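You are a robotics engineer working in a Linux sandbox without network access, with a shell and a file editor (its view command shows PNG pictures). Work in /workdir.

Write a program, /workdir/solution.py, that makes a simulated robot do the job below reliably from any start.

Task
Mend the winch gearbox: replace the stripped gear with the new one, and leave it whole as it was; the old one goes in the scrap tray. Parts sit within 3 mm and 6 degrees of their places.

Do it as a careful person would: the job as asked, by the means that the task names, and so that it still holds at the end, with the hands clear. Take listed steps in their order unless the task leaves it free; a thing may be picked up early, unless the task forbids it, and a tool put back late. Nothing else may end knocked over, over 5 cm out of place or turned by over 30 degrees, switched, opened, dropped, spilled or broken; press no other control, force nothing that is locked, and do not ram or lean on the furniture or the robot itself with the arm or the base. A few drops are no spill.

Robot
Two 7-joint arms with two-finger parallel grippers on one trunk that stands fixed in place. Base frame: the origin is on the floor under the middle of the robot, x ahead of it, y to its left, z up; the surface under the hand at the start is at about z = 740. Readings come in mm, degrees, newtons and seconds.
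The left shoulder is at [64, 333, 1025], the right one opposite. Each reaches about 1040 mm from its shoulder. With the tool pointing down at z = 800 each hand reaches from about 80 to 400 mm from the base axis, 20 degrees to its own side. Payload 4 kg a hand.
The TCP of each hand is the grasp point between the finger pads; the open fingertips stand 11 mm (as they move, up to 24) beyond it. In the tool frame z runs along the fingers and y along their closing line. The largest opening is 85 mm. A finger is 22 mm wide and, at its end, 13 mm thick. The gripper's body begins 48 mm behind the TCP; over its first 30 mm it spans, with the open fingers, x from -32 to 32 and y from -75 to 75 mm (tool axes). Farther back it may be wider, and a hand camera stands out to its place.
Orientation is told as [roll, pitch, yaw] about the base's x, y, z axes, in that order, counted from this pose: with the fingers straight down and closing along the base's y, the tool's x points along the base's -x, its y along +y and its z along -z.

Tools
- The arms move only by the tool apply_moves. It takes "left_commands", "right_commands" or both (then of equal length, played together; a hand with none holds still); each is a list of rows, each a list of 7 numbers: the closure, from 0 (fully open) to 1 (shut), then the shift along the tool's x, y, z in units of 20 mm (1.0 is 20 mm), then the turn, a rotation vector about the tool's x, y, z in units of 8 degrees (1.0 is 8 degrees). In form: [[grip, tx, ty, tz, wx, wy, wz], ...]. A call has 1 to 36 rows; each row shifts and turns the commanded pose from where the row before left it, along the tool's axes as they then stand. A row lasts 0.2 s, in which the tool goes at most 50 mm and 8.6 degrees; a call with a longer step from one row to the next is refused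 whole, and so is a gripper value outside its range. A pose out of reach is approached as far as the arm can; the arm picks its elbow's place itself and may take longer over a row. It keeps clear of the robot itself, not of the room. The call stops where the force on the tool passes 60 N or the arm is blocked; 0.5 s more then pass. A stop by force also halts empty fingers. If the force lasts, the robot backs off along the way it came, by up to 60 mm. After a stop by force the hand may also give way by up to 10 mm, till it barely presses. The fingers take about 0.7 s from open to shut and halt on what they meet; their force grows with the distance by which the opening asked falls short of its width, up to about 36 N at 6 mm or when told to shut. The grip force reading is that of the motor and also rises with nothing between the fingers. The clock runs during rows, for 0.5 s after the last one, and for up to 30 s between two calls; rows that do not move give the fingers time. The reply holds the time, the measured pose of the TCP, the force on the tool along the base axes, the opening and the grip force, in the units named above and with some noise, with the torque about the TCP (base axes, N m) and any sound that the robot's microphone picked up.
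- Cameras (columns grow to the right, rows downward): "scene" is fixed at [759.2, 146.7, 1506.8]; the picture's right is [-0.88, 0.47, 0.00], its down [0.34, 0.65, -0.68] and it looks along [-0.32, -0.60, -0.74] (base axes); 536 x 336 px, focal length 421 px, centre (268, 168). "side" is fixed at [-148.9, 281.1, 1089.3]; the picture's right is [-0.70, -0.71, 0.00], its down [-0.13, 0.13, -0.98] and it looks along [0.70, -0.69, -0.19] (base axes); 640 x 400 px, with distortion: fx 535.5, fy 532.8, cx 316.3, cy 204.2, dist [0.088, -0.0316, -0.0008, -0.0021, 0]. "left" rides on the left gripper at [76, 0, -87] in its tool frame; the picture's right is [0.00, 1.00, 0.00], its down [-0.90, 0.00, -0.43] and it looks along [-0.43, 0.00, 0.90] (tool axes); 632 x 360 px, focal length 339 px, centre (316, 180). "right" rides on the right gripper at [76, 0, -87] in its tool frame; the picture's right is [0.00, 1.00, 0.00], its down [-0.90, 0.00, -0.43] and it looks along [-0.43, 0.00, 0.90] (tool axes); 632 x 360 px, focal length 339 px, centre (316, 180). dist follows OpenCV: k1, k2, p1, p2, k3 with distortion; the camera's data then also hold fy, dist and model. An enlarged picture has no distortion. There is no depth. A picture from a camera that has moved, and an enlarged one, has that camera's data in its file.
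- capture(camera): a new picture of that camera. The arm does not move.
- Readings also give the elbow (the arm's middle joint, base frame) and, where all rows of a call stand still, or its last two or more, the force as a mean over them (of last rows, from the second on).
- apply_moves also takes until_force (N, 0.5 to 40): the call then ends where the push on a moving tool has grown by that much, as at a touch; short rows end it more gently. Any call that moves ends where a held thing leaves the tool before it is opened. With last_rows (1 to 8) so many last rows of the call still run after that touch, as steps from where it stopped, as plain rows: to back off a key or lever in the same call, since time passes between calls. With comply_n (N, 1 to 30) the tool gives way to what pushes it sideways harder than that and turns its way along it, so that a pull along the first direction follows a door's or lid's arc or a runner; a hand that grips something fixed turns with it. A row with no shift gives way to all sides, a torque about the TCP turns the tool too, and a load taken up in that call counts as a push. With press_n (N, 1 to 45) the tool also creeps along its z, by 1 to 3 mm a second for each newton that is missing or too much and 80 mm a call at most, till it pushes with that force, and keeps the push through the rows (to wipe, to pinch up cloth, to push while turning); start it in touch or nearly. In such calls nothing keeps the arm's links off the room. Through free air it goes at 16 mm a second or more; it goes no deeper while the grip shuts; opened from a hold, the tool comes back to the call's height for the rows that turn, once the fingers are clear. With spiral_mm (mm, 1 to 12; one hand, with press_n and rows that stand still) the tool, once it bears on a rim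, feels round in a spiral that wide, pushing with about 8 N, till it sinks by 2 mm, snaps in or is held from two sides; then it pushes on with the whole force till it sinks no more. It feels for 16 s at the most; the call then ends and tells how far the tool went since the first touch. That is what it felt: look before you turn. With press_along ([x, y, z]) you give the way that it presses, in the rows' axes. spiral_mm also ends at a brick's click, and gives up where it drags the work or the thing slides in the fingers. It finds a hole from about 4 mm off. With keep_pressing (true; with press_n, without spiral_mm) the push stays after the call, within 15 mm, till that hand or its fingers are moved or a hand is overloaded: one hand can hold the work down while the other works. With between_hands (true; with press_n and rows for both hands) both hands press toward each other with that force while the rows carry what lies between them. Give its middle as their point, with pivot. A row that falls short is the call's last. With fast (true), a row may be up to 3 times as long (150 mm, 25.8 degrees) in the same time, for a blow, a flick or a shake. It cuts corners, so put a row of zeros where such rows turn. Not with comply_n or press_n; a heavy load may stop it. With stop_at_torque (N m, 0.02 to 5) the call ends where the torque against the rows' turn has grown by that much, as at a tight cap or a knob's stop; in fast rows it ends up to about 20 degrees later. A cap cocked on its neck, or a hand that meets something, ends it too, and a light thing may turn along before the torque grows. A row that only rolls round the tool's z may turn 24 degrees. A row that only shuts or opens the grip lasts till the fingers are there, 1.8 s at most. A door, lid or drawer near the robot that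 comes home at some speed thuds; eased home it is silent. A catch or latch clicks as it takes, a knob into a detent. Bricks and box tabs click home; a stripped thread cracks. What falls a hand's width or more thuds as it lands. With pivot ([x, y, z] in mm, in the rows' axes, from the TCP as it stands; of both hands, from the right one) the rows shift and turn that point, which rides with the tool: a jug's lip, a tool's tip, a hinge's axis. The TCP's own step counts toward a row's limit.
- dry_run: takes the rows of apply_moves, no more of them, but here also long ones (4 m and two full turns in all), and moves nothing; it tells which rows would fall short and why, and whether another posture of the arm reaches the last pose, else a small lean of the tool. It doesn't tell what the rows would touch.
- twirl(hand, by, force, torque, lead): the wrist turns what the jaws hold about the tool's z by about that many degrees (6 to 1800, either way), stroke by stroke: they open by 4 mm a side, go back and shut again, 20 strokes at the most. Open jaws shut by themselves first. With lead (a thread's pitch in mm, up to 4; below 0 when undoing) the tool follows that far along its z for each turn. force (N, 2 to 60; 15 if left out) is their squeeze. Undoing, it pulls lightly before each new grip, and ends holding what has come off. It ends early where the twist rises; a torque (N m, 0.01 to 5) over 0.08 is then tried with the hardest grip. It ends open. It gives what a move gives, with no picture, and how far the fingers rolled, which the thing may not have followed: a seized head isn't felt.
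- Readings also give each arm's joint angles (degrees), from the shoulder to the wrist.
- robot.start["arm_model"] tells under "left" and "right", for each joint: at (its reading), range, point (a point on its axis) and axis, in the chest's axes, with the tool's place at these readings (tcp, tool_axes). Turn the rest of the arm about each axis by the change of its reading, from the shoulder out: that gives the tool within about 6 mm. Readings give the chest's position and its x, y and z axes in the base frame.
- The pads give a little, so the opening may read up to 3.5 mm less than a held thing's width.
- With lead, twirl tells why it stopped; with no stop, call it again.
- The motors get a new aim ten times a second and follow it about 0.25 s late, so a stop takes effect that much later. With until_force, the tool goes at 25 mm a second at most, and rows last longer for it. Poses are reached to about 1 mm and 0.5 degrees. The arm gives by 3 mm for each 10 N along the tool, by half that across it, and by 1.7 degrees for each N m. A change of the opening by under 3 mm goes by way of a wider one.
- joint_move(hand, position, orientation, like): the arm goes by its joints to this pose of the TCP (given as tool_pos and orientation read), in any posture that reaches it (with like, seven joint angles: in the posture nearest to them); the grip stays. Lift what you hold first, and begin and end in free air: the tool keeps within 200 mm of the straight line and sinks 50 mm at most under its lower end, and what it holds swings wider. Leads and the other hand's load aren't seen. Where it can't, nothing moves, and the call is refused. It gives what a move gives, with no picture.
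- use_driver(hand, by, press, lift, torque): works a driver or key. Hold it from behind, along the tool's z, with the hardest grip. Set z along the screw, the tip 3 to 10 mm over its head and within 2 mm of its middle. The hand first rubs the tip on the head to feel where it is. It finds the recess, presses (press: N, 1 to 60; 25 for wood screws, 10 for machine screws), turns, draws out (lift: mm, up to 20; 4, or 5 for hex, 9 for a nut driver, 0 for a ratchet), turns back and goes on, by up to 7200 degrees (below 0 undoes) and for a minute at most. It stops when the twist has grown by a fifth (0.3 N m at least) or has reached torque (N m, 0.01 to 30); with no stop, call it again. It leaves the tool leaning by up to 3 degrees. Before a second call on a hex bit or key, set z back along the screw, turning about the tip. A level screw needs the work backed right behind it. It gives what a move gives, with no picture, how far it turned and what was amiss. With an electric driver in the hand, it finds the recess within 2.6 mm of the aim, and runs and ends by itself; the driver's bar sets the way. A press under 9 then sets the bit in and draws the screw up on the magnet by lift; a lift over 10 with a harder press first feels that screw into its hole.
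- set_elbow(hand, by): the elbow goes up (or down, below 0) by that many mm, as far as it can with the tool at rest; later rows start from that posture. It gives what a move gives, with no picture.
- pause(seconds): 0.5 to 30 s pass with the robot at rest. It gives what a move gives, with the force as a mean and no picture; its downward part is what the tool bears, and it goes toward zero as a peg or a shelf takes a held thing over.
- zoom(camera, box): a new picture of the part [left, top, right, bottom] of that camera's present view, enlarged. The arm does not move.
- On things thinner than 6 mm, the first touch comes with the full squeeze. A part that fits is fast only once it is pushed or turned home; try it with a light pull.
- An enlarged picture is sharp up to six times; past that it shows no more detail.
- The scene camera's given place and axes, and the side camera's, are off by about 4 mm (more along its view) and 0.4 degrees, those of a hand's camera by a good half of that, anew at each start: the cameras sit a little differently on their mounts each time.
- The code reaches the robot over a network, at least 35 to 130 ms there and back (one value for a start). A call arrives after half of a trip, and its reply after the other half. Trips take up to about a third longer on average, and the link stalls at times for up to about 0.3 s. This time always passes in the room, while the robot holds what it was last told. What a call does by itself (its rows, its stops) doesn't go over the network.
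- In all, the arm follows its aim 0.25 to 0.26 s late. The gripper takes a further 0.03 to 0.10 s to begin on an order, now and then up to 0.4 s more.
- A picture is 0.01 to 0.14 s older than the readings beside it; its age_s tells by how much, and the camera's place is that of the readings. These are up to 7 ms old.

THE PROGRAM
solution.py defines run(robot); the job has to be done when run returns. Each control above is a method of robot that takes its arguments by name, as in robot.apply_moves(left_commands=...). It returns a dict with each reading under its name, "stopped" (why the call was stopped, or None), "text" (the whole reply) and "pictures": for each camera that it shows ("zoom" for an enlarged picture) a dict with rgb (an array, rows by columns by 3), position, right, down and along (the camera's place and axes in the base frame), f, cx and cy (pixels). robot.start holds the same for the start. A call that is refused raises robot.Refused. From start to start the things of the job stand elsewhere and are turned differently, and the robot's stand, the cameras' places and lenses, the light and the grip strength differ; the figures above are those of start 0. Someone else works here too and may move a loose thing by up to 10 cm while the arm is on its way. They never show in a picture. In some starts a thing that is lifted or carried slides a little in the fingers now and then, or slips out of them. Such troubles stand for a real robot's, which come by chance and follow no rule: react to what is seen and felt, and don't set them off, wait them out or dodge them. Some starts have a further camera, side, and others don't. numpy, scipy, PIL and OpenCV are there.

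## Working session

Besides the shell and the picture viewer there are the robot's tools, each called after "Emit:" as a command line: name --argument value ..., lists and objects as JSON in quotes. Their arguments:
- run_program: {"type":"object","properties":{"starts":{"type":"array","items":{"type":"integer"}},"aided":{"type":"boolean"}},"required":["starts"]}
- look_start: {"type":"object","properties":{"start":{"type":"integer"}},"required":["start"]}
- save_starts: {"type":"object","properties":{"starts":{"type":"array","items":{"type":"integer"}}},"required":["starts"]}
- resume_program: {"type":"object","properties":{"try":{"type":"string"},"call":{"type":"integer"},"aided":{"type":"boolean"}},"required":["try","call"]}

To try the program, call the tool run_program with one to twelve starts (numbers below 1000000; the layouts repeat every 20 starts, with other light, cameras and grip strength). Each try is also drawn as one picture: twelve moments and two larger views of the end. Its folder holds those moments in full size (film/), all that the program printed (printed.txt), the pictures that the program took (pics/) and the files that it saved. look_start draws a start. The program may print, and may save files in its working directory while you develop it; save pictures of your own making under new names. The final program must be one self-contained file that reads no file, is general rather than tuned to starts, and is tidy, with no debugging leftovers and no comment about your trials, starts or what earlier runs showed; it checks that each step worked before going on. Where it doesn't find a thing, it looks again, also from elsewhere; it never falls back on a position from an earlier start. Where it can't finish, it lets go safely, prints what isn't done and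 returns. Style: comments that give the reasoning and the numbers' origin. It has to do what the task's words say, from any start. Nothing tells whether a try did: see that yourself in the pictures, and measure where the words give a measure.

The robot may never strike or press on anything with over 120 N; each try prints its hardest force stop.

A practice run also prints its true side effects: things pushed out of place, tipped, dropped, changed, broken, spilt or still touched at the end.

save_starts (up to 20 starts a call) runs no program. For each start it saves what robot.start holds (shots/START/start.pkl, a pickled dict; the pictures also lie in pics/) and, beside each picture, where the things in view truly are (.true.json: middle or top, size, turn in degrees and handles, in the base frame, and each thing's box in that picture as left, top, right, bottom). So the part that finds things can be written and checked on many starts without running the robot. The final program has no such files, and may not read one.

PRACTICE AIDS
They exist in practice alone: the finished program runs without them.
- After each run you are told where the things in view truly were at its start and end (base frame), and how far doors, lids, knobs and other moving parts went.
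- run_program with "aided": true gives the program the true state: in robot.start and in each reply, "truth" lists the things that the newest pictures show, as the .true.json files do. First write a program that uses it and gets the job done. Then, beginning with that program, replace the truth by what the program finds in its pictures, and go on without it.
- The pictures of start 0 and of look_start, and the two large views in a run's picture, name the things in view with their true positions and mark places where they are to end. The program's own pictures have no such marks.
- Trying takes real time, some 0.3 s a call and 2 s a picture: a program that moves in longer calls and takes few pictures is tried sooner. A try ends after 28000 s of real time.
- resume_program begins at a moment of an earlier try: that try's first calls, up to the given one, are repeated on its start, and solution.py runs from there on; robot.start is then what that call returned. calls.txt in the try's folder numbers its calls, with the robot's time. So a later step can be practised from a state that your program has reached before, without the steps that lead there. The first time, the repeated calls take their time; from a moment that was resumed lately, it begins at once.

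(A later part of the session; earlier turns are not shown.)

```bash
cd /workdir && ls && ls dev && cat dev/p1.py
```

```text
dev
pics
runs
shots
solution.py
start0
base.py
bundle.py
collect1.py
collect2.py
core.py
ds.py
exp3.py
geo.py
mont.py
mounts.pkl
p1.py
"""Mend the winch gearbox with the right arm and its hand camera.

The cover is parked on the table, the stripped gear goes in the scrap tray, the new gear goes on the
shaft and the cover goes back. Parts are found by fitting their outlines to pictures. Every step is
checked by sight or touch and is repeated from a fresh look if a part has moved or slipped.
Lengths are in mm, angles in degrees, forces in newtons.
"""
from collections import namedtuple

import cv2
import numpy as np
from scipy.ndimage import distance_transform_edt, gaussian_filter1d, maximum_filter
from scipy.spatial.transform import Rotation

# ---------------------------------------------------------------- the parts
# Sizes were measured from hand camera pictures. Each part has its origin under its middle, z up, and
# y along its length.

TABLE_Z = 740.0          # from the task; only a first guess, the calibration measures it
Teeth = namedtuple("Teeth", "count root tip foot head")    # radii, then half widths of a tooth
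BIG_TEETH = Teeth(32, 23.0, 26.0, 1.39, 0.77)
PINION_TEETH = Teeth(12, 7.5, 10.5, 1.23, 0.83)
GEAR_TEETH = Teeth(26, 18.0, 21.0, 1.37, 0.78)             # the stripped gear and the new one
DISC_TOP, HUB_TOP, HUB_RADIUS, BORE_RADIUS = 8.0, 22.0, 8.95, 3.3

BIG_AT, PINION_AT = (0, -30.0, 47.0), (0, 42.5, 48.0)      # middles of their top faces, in the gearbox
GEAR_SEAT, COVER_SEAT = (0, 14.0, 39.0), (0, 0, 38.0)
SHAFT_TOP = 57.5
RIM = (32.9, 67.85, 46.0)                                  # half width, half length, height

COVER = (28.85, 63.8, 0.0, 27.8)                           # half width, half length, foot, top
HANDLE = (5.2, 17.5, 28.5, 43.7)
TRAY_HALF, TRAY_FLOOR, TRAY_TOP = 47.5, 4.0, 22.0

X, Y, UP = np.eye(3)


# ---------------------------------------------------------------- geometry

def rotation(vector):
    """The matrix of a rotation vector given in degrees."""
    return cv2.Rodrigues(np.radians(np.asarray(vector, float)))[0]


def turn_between(a, b):
    """The rotation vector, in the axes of a, that turns the axes a into b."""
    return Rotation.from_matrix(a.T @ b).as_rotvec(degrees=True)


def unit(v):
    return v / (np.linalg.norm(v, axis=-1, keepdims=True) + 1e-12)


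def wrap(angle, period=360.0):
    return (angle + period / 2) % period - period / 2


class Pose:
    """An origin t and axes R (columns). `a @ b` places b, a pose or points, that is given in a."""

    def __init__(self, t=(0, 0, 0), R=None):
        self.t = np.array(t, float)
        self.R = np.eye(3) if R is None else R

    def __matmul__(self, other):
        if isinstance(other, Pose):
            return Pose(self @ other.t, self.R @ other.R)
        return np.asarray(other, float) @ self.R.T + self.t

    @property
    def inv(self):
        return Pose(-self.R.T @ self.t, self.R.T)

    @property
    def yaw(self):
        """The turn about the vertical that is left when the z axis is set plumb the shortest way."""
        R = self.R if self.R[2, 2] > 0 else self.R * [-1, 1, -1]
        return np.degrees(np.arctan2(R[1, 0] - R[0, 1], R[0, 0] + R[1, 1]))

    @property
    def tilt(self):
        return np.degrees(np.arccos(np.clip(self.R[2, 2], -1, 1)))

    def moved(self, shift=(0, 0, 0), turn=(0, 0, 0)):
        """Shifted along and turned about its own axes."""
        return self @ Pose(shift, rotation(turn))

    def shifted(self, shift):
        """Shifted along the outer axes."""
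        return Pose(self.t + shift, self.R)

    def varied(self, change, axes):
        """Shifted by change[:3] along the given axes, and turned by change[3:] about them."""
        return Pose(self.t + axes @ change[:3], rotation(axes @ change[3:6]) @ self.R)


def upright(position, yaw=0.0):
    return Pose(position, rotation(UP * yaw))


# ---------------------------------------------------------------- outlines
# An outline is an array of [point, tangent] samples. Which edges show depends on where the eye is.

def lines(ends, spacing=4.0):
    """Samples on straight edges, kept off the corners, which are rounded."""
    samples = []
    for a, b in np.asarray(ends, float):
        count = max(2, int(np.linalg.norm(b - a) / spacing))
        points = a + np.arange(1, count + 1)[:, None] / (count + 1) * (b - a)
        samples.append(np.stack([points, np.tile(unit(b - a), (count, 1))], 1))
    return np.concatenate(samples)


def circle(radius, z, count):
    spokes = np.array([rotation(UP * 360 * k / count).T for k in range(count)])
    return np.stack([radius * spokes[:, 0] + z * UP, spokes[:, 1]], 1)


def rectangle(half_x, half_y, z):
    corners = np.array([[-half_x, -half_y, z], [-half_x, half_y, z], [half_x, half_y, z], [half_x, -half_y, z]])
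    return np.stack([corners, np.roll(corners, -1, 0)], 1)


def block(size, eye=None):
    """The ends of a block's edges: all twelve, or those that make its silhouette for an eye."""
    low, high = np.array([-size[0], -size[1], size[2]]), np.array([size[0], size[1], size[3]])
    ends = []
    for i, j in ((0, 1), (1, 2), (2, 0)):
        for a in (low, high):
            for b in (low, high):
                edge = np.array([low, high])
                edge[:, i], edge[:, j] = a[i], b[j]
                outward = np.sign(edge[0] - (low + high) / 2)
                if eye is None or np.prod(((eye - edge[0]) * outward)[[i, j]]) < 0:
                    ends.append(edge)
    return np.array(ends)


def tooth_ring(teeth, z=0.0):
    """Tips, roots and flanks of all the teeth, one of which points along x."""
    between = rotation(UP * 180 / teeth.count)
    foot, head = np.array([teeth.root, teeth.foot, z]), np.array([teeth.tip, teeth.head, z])
    tooth = [[head * [1, 0, 1], Y], [between @ (foot * [1, 0, 1]), between @ Y]]
    tooth += [[(foot + along * (head - foot)) * [1, side, 1], unit(head - foot) * [1, side, 1]]
              for side in (-1, 1) for along in (0.35, 0.7)]
    return np.concatenate([np.array(tooth) @ rotation(UP * 360 * k / teeth.count).T for k in range(teeth.count)])


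BIG_RING, PINION_RING = tooth_ring(BIG_TEETH), tooth_ring(PINION_TEETH)
GEAR_FACE = tooth_ring(GEAR_TEETH, DISC_TOP)
GEAR_UNDERSIDE = np.concatenate([tooth_ring(GEAR_TEETH), circle(BORE_RADIUS, 0, 16)])
HUB_END = np.concatenate([circle(HUB_RADIUS, HUB_TOP, 36), circle(BORE_RADIUS, HUB_TOP, 16)])
RIM_EDGE = lines(rectangle(*RIM))
TRAY_EDGE = lines(rectangle(TRAY_HALF, TRAY_HALF, TRAY_TOP), 8.0)


def gear_outline(eye):
    if eye[2] < DISC_TOP / 2:
        return GEAR_UNDERSIDE
    rays = eye - GEAR_FACE[:, 0]
    heights = np.linspace(0, HUB_TOP - DISC_TOP, 5)[:, None, None]
    passing = GEAR_FACE[:, 0] + heights * rays / np.maximum(rays[:, 2:], 1)
    past_hub = np.linalg.norm(passing[..., :2], axis=-1).min(0) > HUB_RADIUS + 1
    return np.concatenate([GEAR_FACE[past_hub], HUB_END])


def cover_outline(eye):
    """The cover is translucent, so the edges of its top show from any side."""
    ends = np.concatenate([block(COVER, eye), rectangle(COVER[0], COVER[1], COVER[3])])
    ends = np.unique(np.sort(ends, axis=1), axis=0)
    return np.concatenate([lines(ends), lines(block(HANDLE, eye), 2.0)])


# ---------------------------------------------------------------- pictures

def fingertip(gap):
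    """How far the fingertips stand beyond the TCP: they swing forward as they shut."""
    return np.interp(gap, [17, 32, 53, 85], [24.3, 23.3, 20.3, 11.0])


def finger_blocks(gap):
    """Corners, in the tool's axes, of blocks that enclose the fingers and their linkages."""
    tip, pad = fingertip(gap), gap / 2 - 0.5

    def section(half_x, thickness, z):
        return [[x, y, z] for x in (-half_x, half_x) for y in (pad, pad + thickness)]

    blocks = [section(11.5, 9, tip) + section(12, 18, tip - 38),
              section(14, 18, tip - 32) + section(20, 40, tip - 55) + section(20, 45, -48)]
    return [np.array(corners) * [1, side, 1] for corners in blocks for side in (-1, 1)]


class View:
    """A picture of the hand camera, with where the camera was and which pixels the fingers leave clear."""

    def __init__(self, picture, tool, gap, mount):
        self.rgb = picture["rgb"].astype(np.float32)
        self.f = picture["f"]
        self.centre = np.array([picture["cx"], picture["cy"]]) - 0.5      # pixel centres lie at halves
        self.tool, self.camera = tool, tool @ mount
        self.clear = ~self.covered([tool @ corners for corners in finger_blocks(gap)])

    def project(self, points, camera=None):
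        p = (camera or self.camera).inv @ points
        return self.f * p[..., :2] / np.maximum(p[..., 2:], 1.0) + self.centre

    def back_project(self, pixels, z):
        """Where the rays through these pixels meet the level z."""
        slopes = (np.asarray(pixels, float) - self.centre) / self.f
        rays = np.concatenate([slopes, np.ones_like(slopes[..., :1])], -1) @ self.camera.R.T
        return self.camera.t + rays * (z - self.camera.t[2]) / np.minimum(rays[..., 2:], -0.1)

    def scale(self, point):
        """Pixels per mm at a point."""
        return self.f / max((self.camera.inv @ point)[2], 1.0)

    def covered(self, bodies):
        """The pixels that these convex bodies, given by their corners, cover."""
        mask = np.zeros(self.rgb.shape[:2], np.uint8)
        for corners in bodies:
            pixels = np.clip(self.project(corners), -1e4, 1e4).round().astype(np.int32)
            cv2.fillConvexPoly(mask, cv2.convexHull(pixels), 1)
        return mask > 0

    def shows(self, pixels):
        return sample(self.clear.astype(np.float32), pixels) > 0.99


def sample(image, pixels):
    """The image at an array of (column, row) places; zero outside it."""
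    places = np.asarray(pixels, np.float32).reshape(len(pixels), -1, 2)
    return cv2.remap(image, places, None, cv2.INTER_LINEAR).reshape(pixels.shape[:-1] + image.shape[2:])


def blur(image, sigma):
    return cv2.GaussianBlur(image, (0, 0), sigma).reshape(image.shape)


def plane_grid(half, step):
    x, y = (np.arange(-round(h / step), round(h / step) + 1) * step for h in half)
    return np.stack(np.broadcast_arrays(x[:, None], y[None, :], 0.0), -1)


def peaks(values, apart, count):
    """Indices of the highest local maxima, the highest first."""
    found = np.argwhere((values == maximum_filter(values, apart)) & (values > 0))
    return sorted(map(tuple, found), key=lambda at: -values[at])[:count]


def find_rings(view, plane, half, teeth, count=1, step=0.5):
    """Rings of these teeth on a plane, within `half` of its origin: a list of (clarity, pose).

    The picture is laid on the plane and correlated with a wave that runs round a circle once per
    tooth. The size of the reply tells a ring whatever its colour, and the angle where its teeth point.
    """
    grid = plane_grid(np.broadcast_to(half, 2) + teeth.tip + 2, step)
    pixels = view.project(plane @ grid)
    level = np.log(sample(view.rgb, pixels) + 12)
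    seen = view.shows(pixels).astype(np.float32)[..., None]
    detail = seen * (level - blur(level * seen, 1.5 / step) / (blur(seen, 1.5 / step) + 1e-3))
    detail /= np.sqrt(blur((detail ** 2).mean(2, keepdims=True), 2 / step) + 0.03 ** 2)   # 3 % is grain
    offsets = plane_grid([teeth.tip + 1] * 2, step) @ [1, 1j, 0]
    band = np.exp(-((np.abs(offsets) - (teeth.root + teeth.tip) / 2) / 1.35) ** 4)
    wave = band * np.exp(1j * teeth.count * np.angle(offsets)) / band.sum()
    reply = cv2.filter2D(detail, -1, wave.real) + 1j * cv2.filter2D(detail, -1, wave.imag)
    clarity = np.sqrt((np.abs(reply) ** 2).mean(2)) * (np.abs(grid[..., :2]) <= half).all(-1)
    return [(clarity[at], plane.moved(grid[at], UP * np.angle(reply[at].sum(), deg=True) / teeth.count))
            for at in peaks(clarity, int(teeth.tip / step), count)]


def find_edges(view, pixels, normals, reach):
    """For each pixel the offset along its normal to the likeliest edge, and that edge's strength, 0 to 1."""
    steps = np.arange(-reach - 2, reach + 2.1, 0.5)
    beside = np.array([-1, 0, 1])[:, None] * (normals[:, ::-1] * [1, -1])[:, None, None]
    patch = sample(view.rgb, pixels[:, None, None] + steps[:, None, None] * normals[:, None, None] + beside)
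    patch /= patch.mean(axis=(1, 2, 3), keepdims=True) + 12          # contrast, so that shade matters little
    across = 2 * gaussian_filter1d(patch.mean(2), 1.5, axis=1, order=1, mode="nearest")
    along = gaussian_filter1d(patch[:, :, 2] - patch[:, :, 0], 1.5, axis=1, mode="nearest") / 2
    slope = np.sqrt((across ** 2).mean(2))
    net = np.maximum(slope ** 2 - (along ** 2).mean(2), 0)           # an edge that crosses ours counts nothing
    strength = net / (net + 0.025 ** 2)
    merit = strength * net ** 0.15 * np.exp(-(steps / reach) ** 2) * (slope == maximum_filter(slope, (1, 3)))
    rows, best = np.arange(len(pixels)), merit[:, 4:-4].argmax(1) + 4
    before, at, after = slope[rows, best - 1], slope[rows, best], slope[rows, best + 1]
    offset = steps[best] + np.clip((after - before) / (4 * (2 * at - before - after) + 1e-9), -0.5, 0.5)
    return offset, strength[rows, best] * (merit[rows, best] > 0)


def fit(views, scene, sigma, reaches):
    """Adjust the unknowns of a scene till its outlines lie on the pictures' edges.

    scene(x, view) gives the camera and a list of (outline function, pose). The unknowns x start at
    zero and are expected within sigma of it. Each round looks for edges within one of the reaches.
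    Returns x and the support: the share of the visible outline that has an edge on it.
    """
    sigma = np.asarray(sigma, float)
    x, free = np.zeros(len(sigma)), np.flatnonzero(sigma)
    for reach in reaches:
        hessian, pull = np.diag(sigma[free] ** -2), -x[free] / sigma[free] ** 2
        backed = visible = 0
        for view in views:
            camera, parts = scene(x, view)
            outlines = [outline(pose.inv @ camera.t) for outline, pose in parts]

            def pixels_at(x, ahead=0.0):
                camera, parts = scene(x, view)
                points = [pose @ (o[:, 0] + ahead * o[:, 1]) for o, (_, pose) in zip(outlines, parts)]
                return view.project(np.concatenate(points), camera)

            pixels = pixels_at(x)
            normals = unit(pixels_at(x, 0.1) - pixels)[:, ::-1] * [1, -1]
            span = max(2.0, reach * view.scale(parts[0][1].t))
            offset, strength = find_edges(view, pixels, normals, span)
            shown = view.shows(pixels + span * normals) & view.shows(pixels - span * normals)
            weight = shown * strength / (1 + (3 * offset / span) ** 2)
            backed, visible = backed + weight.sum(), visible + shown.sum()
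            slopes = np.array([((pixels_at(x + 1e-3 * e) - pixels) * normals).sum(1) / 1e-3
                               for e in np.eye(len(x))[free]])
            weight = weight / span ** 2           # neighbouring samples err alike, so each is trusted little
            hessian, pull = hessian + slopes * weight @ slopes.T, pull + slopes @ (weight * offset)
        x[free] += np.linalg.solve(hessian, pull)
    return x, backed / max(visible, 30 * len(views))


def refine(views, outline, pose, sigma, reaches, axes=np.eye(3)):
    """Fit one part, shifting it along and turning it about the given axes: (support, pose)."""
    x, support = fit(views, lambda x, view: (view.camera, [(outline, pose.varied(x, axes))]), sigma, reaches)
    return support, pose.varied(x, axes)
```

```bash
cd /workdir && cat dev/ds.py && cat dev/mont.py && cat dev/base.py && cat dev/collect2.py
```

```text
import sys,pickle,glob,os,time
sys.path.insert(0,'/workdir/dev')
from p1 import *
NOM=Pose([75.6,0,-87], Rotation.from_matrix(np.column_stack([[0,1,0],[-.9025,0,-.431],[-.431,0,.9025]])).as_matrix())
MOUNTS=pickle.load(open('/workdir/dev/mounts.pkl','rb'))
def loadv(f,cal=True):
    p=pickle.load(open(f+'.pkl','rb')); d=os.path.dirname(f)
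    if 'mount' in p: mount=Pose(*p['mount'])
    else:
        m=MOUNTS.get(d,np.zeros(6))*cal; mount=NOM.moved(m[:3],m[3:])
    v=View(p,Pose(*p['tool']),p['gap'],mount); v.truth=p.get('truth'); v.name=f; v.gap=p['gap']; return v
def startv(i):
    s=pickle.load(open(f'/workdir/shots/{i}/start.pkl','rb')); p=s['pictures']['right']
    v=View(p,Pose(s['right_tool_pos'],np.diag([-1.,1,-1])),85,NOM)
    import json
    v.truth={}
    for f in glob.glob(f'/workdir/shots/{i}/pics/*.true.json'):
        for t in json.load(open(f))['things']:
            if 'centre' in t: v.truth[t['name']]=t
    v.name=f'start{i}'; return v
def T(v,n): return np.array(v.truth[n]['centre'])
def draw(v,pts=(),col=(0,255,0),im=None,sc=1.5,gain=1.4):
    if im is None:
        im=np.clip(255*(v.rgb[:,:,::-1]/255)**(1/gain),0,255).astype(np.uint8).copy()
        im=cv2.resize(im,None,fx=sc,fy=sc,interpolation=cv2.INTER_CUBIC)
        cs,_=cv2.findContours(cv2.resize((~v.clear).astype(np.uint8),None,fx=sc,fy=sc),cv2.RETR_LIST,cv2.CHAIN_APPROX_SIMPLE); cv2.drawContours(im,cs,-1,(255,0,0),1)
        cv2.putText(im,v.name[-30:],(5,14),0,.45,(0,255,255),1)
    if len(pts):
      for u in (v.project(pts)+0.5)*sc-0.5:
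        if np.abs(u).max()<5000: cv2.circle(im,tuple((u*16).round().astype(int)),16,col,-1,cv2.LINE_AA,4)
    return im
def drawp(v,outline,pose,**k): return draw(v,pose@outline(pose.inv@v.camera.t)[:,0],**k)
def mont(ims,cols,out='/tmp/m1.png'):
    ims=list(ims)
    while len(ims)%cols: ims.append(ims[0]*0)
    cv2.imwrite(out,np.vstack([np.hstack(ims[i:i+cols]) for i in range(0,len(ims),cols)]))
DIRS=sorted(glob.glob('runs/008*'))+sorted(glob.glob('runs/011*'))
import sys,cv2,numpy as np
out,cols=sys.argv[1],int(sys.argv[2]); ims=[]
for f in sys.argv[3:]:
    im=cv2.imread(f)
    s=min(632/im.shape[1],400/im.shape[0]); im=cv2.resize(im,None,fx=s,fy=s) if s<1 else im
    c=np.zeros((400,632,3),np.uint8); c[:im.shape[0],:im.shape[1]]=im
    cv2.putText(c,'/'.join(f.split('/')[-3:])[-40:],(5,392),0,.5,(0,255,255),1); ims.append(c)
while len(ims)%cols: ims.append(ims[0]*0)
cv2.imwrite(out,np.vstack([np.hstack(ims[i:i+cols]) for i in range(0,len(ims),cols)]))
import numpy as np, cv2, pickle, time
from scipy.spatial.transform import Rotation as Rot
R0=np.diag([-1.,1.,-1.])
def rot(r=0,p=0,y=0): return Rot.from_euler('xyz',[r,p,y],degrees=True).as_matrix()@R0
class Arm:
    def __init__(s,robot,hand='right'):
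        s.r=robot; s.h=hand; s.last=robot.start; s.grip=0.0; s.n=0
    @property
    def pos(s): return np.array(s.last[s.h+'_tool_pos'],float)
    @property
    def R(s): return rot(*s.last[s.h+'_orientation'])
    def rows(s,p,R,step=40,turn=7.5,grip=None,p0=None,Ra=None):
        p0=s.pos if p0 is None else p0; Ra=s.R if Ra is None else Ra
        g=s.grip if grip is None else grip
        d=np.array(p,float)-p0; w=Rot.from_matrix(Ra.T@R).as_rotvec()
        n=max(1,int(np.ceil(max(np.linalg.norm(d)/step,np.degrees(np.linalg.norm(w))/turn))))
        out=[];Rc=Ra
        for i in range(n):
            out.append([g,*(Rc.T@d/n/20),*(np.degrees(w)/n/8)])
            Rc=Rc@Rot.from_rotvec(w/n).as_matrix()
        return [[float(v) for v in r] for r in out]
    def do(s,rows,tag='',**k):
        s.last=s.r.apply_moves(**{s.h+'_commands':rows},**k); s.show(tag); return s.last
    def show(s,tag=''):
        L=s.last;h=s.h
        print(tag,'t',L['t'],L[h+'_tool_pos'],L[h+'_orientation'],'F',L[h+'_contact_force'],'T',L[h+'_torque'],'gap',L[h+'_finger_gap'],L[h+'_finger_force'],'stop',L['stopped'],'pics',list(L.get('pictures',{})))
    def go(s,p,R=None,step=40,tag='',**k):
        R=s.R if R is None else R
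        return s.do(s.rows(p,R,step),tag or 'go %s'%np.round(p,1),**k)
    def setgrip(s,g):
        s.grip=g; return s.do([[g,0,0,0,0,0,0]],'grip')
def save(name,p):
    cv2.imwrite(name+'.png',p['rgb'][:,:,::-1]); pickle.dump(p,open(name+'.pkl','wb'))
def proj(p,X):
    d=np.array(X,float)-p['position']; z=d@p['along']
    return np.stack([p['cx']+p['f']*(d@p['right'])/z,p['cy']+p['f']*(d@p['down'])/z],-1)
def zoomat(robot,cam,p,X,half):
    u,v=proj(p,X); H,W=p['rgb'].shape[:2]
    b=[max(0,u-half),max(0,v-half*.75),min(W,u+half),min(H,v+half*.75)]
    return robot.zoom(camera=cam,box=[int(x) for x in b])['pictures']['zoom']
def truth(r,name):
    for t in r['truth']['things'] if isinstance(r['truth'],dict) else r['truth']:
        if t['name']==name and 'centre' in t: return t
def fine(a,p,R,tol=0.25,n=5):
    for i in range(n):
        a.go(p,R)
        e=np.linalg.norm(a.pos-p); w=np.degrees(Rot.from_matrix(a.R.T@R).magnitude())
        if e<tol and w<0.2: break
def cap(robot,name):
    p=robot.capture(camera='right')['pictures']['right']; save(name,p); return p
def fine(a,p,R,tol=0.6,n=5):
    p=np.array(p,float)
    for i in range(n):
        a.go(p,R)
        e=np.linalg.norm((a.pos-p)*[1,1,.5]); w=np.degrees(Rot.from_matrix(a.R.T@R).magnitude())
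        if e<tol and w<0.3: break
def zm(robot,name,p,X,half):
    z=zoomat(robot,'right',p,X,half); save(name,z); return z
def turn(yaw=0,lean=0):
    return Rot.from_euler('z',yaw,degrees=True).as_matrix()@rot(0,-lean,0)
def mv(a,p,R,step=25,still=2,**k):
    rows=a.rows(p,R,step)+[[a.grip,0,0,0,0,0,0]]*still
    while len(rows)>36:
        a.do(rows[:30],'part',**k); rows=rows[30:]
    return a.do(rows,'mv %s'%np.round(p,1),**k)
def fin(a,p,R,tol=0.8,n=4):
    p=np.array(p,float); mv(a,p,R,step=15,still=1)
    for i in range(n):
        if np.linalg.norm((a.pos-p)*[1,1,.7])<tol: break
        a.go(a.pos+(p-a.pos)*0.7,R)
class Lost(Exception): pass
def run(robot):
    a=Arm(robot); a.show=lambda t='': print(t,a.last['t'],a.pos,a.last['right_orientation'],a.last['right_contact_force'],a.last['right_finger_gap'],(a.last['stopped'] or '')[:200])
    known={}
    def note(r):
        for t in r.get('truth',[]):
            if 'centre' in t:
                o=known.get(t['name'])
                if o and t['name'] in ('new gear','scrap tray','gearbox cover','stripped gear') and np.linalg.norm(np.subtract(o['centre'],t['centre']))>2: print('   TRUTH',t['name'],o['centre'],'->',t['centre'],t.get('yaw'),t.get('tilt'),'rel',np.round(t['centre']-a.pos,1))
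                known[t['name']]=t
    def shot(name,X=None,half=None):
        if X is None:
            r=robot.capture(camera='right'); p=r['pictures']['right']
        else:
            R=a.R; c=a.pos+R@[77,0,-87]
            cam=dict(position=c,right=R@[0,1,0],down=R@[-.9025,0,-.431],along=R@[-.431,0,.9025],f=339.3,cx=316,cy=180)
            u,v=proj(cam,X); hv=half*360/632
            u=np.clip(u,half,632-half); v=np.clip(v,hv,360-hv)
            r=robot.zoom(camera='right',box=[int(u-half),int(v-hv),int(u+half),int(v+hv)]); p=r['pictures']['zoom']
        note(r); p=dict(p); p['tool']=(a.pos,a.R); p['gap']=a.last['right_finger_gap']; p['truth']=dict(known); p['keys']=list(r)
        save(name,p); return p
    def held(w):
        if a.last['right_finger_gap']<w-5 or 'left' in (a.last['stopped'] or '') :
            print('LOST',a.last['text']); shot('lost0'); a.grip=0; mv(a,a.pos+[-20,0,60],rot()); shot('lost1'); raise Lost
    note(robot.start)
    T=lambda n: np.array(known[n]['centre'])
    try:
      G=T('gearbox cover')
      l=Arm(robot,'left'); l.show=lambda t:0; mv(l,[420,220,1080],rot(),step=40,still=0)
      mv(a,[max(G[0]-250,260),G[1]+30,1040],rot()); shot('svA')
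      mv(a,[G[0]-40,G[1]+110,1000],rot()); shot('svB')
      B=G*[1,1,0]+[0,0,787]
      mv(a,B+[0,0,110],turn(0)); shot('cb0',B,150)
      mv(a,B+[0,10,100],turn(-40)); shot('cb1',B,190)
      mv(a,B+[0,10,125],turn(45)); shot('cb2',B,180)
      mv(a,B+[-25,0,100],turn(0,22)); shot('cb3',B,170)
      a.grip=0.38
      mv(a,G+[0,0,65],rot())
      fin(a,G+[0,0,33],rot())
      a.setgrip(1.0)
      mv(a,a.pos+[0,0,12],rot(),step=3,still=0); held(36); mv(a,G+[0,0,60],rot(),step=10); held(36)
      P=G+[35,165,0]
      mv(a,P+[0,0,60],rot()); held(36); shot('cov_held2')
      mv(a,P+[0,0,8],rot(),step=15); held(36)
      a.go(P+[0,0,-15],rot(),step=3,until_force=4,tag='touch'); a.setgrip(0.38)
      mv(a,P+[0,0,60],rot(),step=15); shot('park1',P-[0,0,30],170)
      S=T('stripped gear')
      a.grip=0.66
      mv(a,S+[0,0,75],rot()); shot('old_pre',S,180)
      fin(a,S+[0,0,26],rot()); a.setgrip(1.0)
      mv(a,a.pos+[0,0,28],rot(),step=3); held(17); shot('old_held1',a.pos-[0,0,25],100)
      Y=T('scrap tray')
      wall=G[1]-153
      def pose(y): return turn(-45,12) if y-wall<95 else turn(0,0)
      mv(a,[Y[0],max(Y[1],wall+100),845],rot()); held(17); shot('tray1')
      Y=T('scrap tray'); Yd=[Y[0],max(Y[1],wall+90)]
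      mv(a,[*Yd,845],rot(),step=15)
      mv(a,[*Yd,795],rot(),step=15); held(17); a.go([*Yd,770],rot(),step=3,until_force=4,tag='touch'); a.setgrip(0.6)
      mv(a,[*Yd,880],rot()); a.setgrip(0); shot('tray2')
      N=T('new gear')
      mv(a,[N[0],max(N[1],wall+100),880],rot()); shot('new1'); N=T('new gear'); a.grip=0.66
      for i in range(3):
        N=T('new gear'); R=pose(N[1])
        mv(a,[N[0],N[1],860],R); mv(a,N+[0,0,75],R); shot('new2z',N,120)
        if np.linalg.norm(T('new gear')-N)<2: break
      fin(a,N+[0,0,26],R); a.setgrip(1.0)
      mv(a,a.pos+[0,0,20],R,step=8); held(17); shot('new_held1',a.pos-[0,0,25],100)
      mv(a,a.pos+[0,0,50],R,step=15); held(17)
      R2=turn(0,12) if N[1]-wall<95 else rot()
      mv(a,S+[0,0,60],R2); held(17); shot('new_held2',a.pos-[0,0,25],100); shot('new_held3',a.pos-[0,0,40],200)
      fin(a,S+[0,0,48],R2); held(17)
      a.go(S+[0,0,20],R2,step=2,until_force=6,tag='ins')
      ax=R2.T@[0,0,1]
      for s in [1,1,1,-1,-1,-1,-1,-1,-1,1,1,1]:
        if a.pos[2]<S[2]+28: break
        a.do([[1,0,0,0,*(ax*s/8)]]*3,'turn',press_n=5,press_along=list(-ax),pivot=list(-ax*25))
      a.setgrip(0.66); mv(a,S+[0,0,70],rot(),step=10); a.grip=0.38
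      mv(a,B+[0,0,110],turn(0)); shot('done0',B,150)
      mv(a,P+[0,0,90],rot()); shot('park3'); P=T('gearbox cover')
      fin(a,P+[0,0,33],rot()); a.setgrip(1.0)
      mv(a,P+[0,0,98],rot(),step=15); held(36); shot('cov_held3')
      mv(a,G+[0,0,60],rot()); held(36); fin(a,G+[0,0,46],rot()); shot('cov_held4')
      a.go(G+[0,0,28],rot(),step=2,until_force=4,tag='cover in'); a.setgrip(0.38)
      mv(a,B+[0,0,110],turn(0)); shot('end0',B,150)
    except Lost: pass
```

View /workdir/start0/pics/000_scene.png

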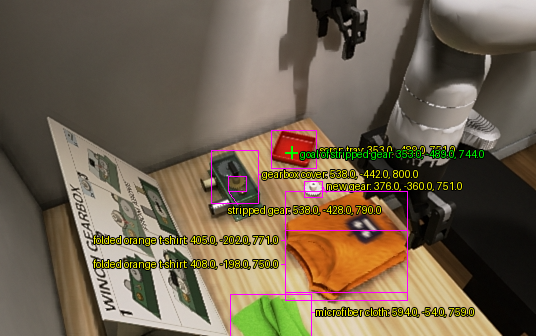

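View /workdir/start0/pics/000_right.png

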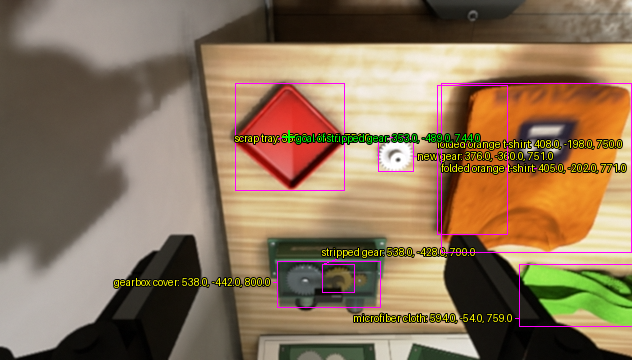

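```bash
cd /workdir && ls runs/011_start103 && d=runs/011_start103 && python dev/mont.py /tmp/m1.png 3 $d/svA.png $d/svB.png $d/cb0.png $d/cb1.png $d/cb2.png $d/cb3.png $d/cov_held2.png $d/park1.png $d/old_pre.png $d/old_held1.png $d/tray1.png $d/tray2.png && python dev/mont.py /tmp/m2.png 3 $d/new1.png $d/new2z.png $d/new_held1.png $d/new_held2.png $d/new_held3.png $d/done0.png $d/park3.png $d/cov_held3.png $d/cov_held4.png $d/end0.png runs/011_start107/lost1.png runs/011_start102/end0.png
```

```text
calls.txt
cb0.pkl
cb0.png
cb1.pkl
cb1.png
cb2.pkl
cb2.png
cb3.pkl
cb3.png
cov_held2.pkl
cov_held2.png
cov_held3.pkl
cov_held3.png
cov_held4.pkl
cov_held4.png
done0.pkl
done0.png
end0.pkl
end0.png
film
film.png
new1.pkl
new1.png
new2z.pkl
new2z.png
new_held1.pkl
new_held1.png
new_held2.pkl
new_held2.png
new_held3.pkl
new_held3.png
old_held1.pkl
old_held1.png
old_pre.pkl
old_pre.png
park1.pkl
park1.png
park3.pkl
park3.png
pics
printed.txt
solution.py
svA.pkl
svA.png
svB.pkl
svB.png
tray1.pkl
tray1.png
tray2.pkl
tray2.png
```

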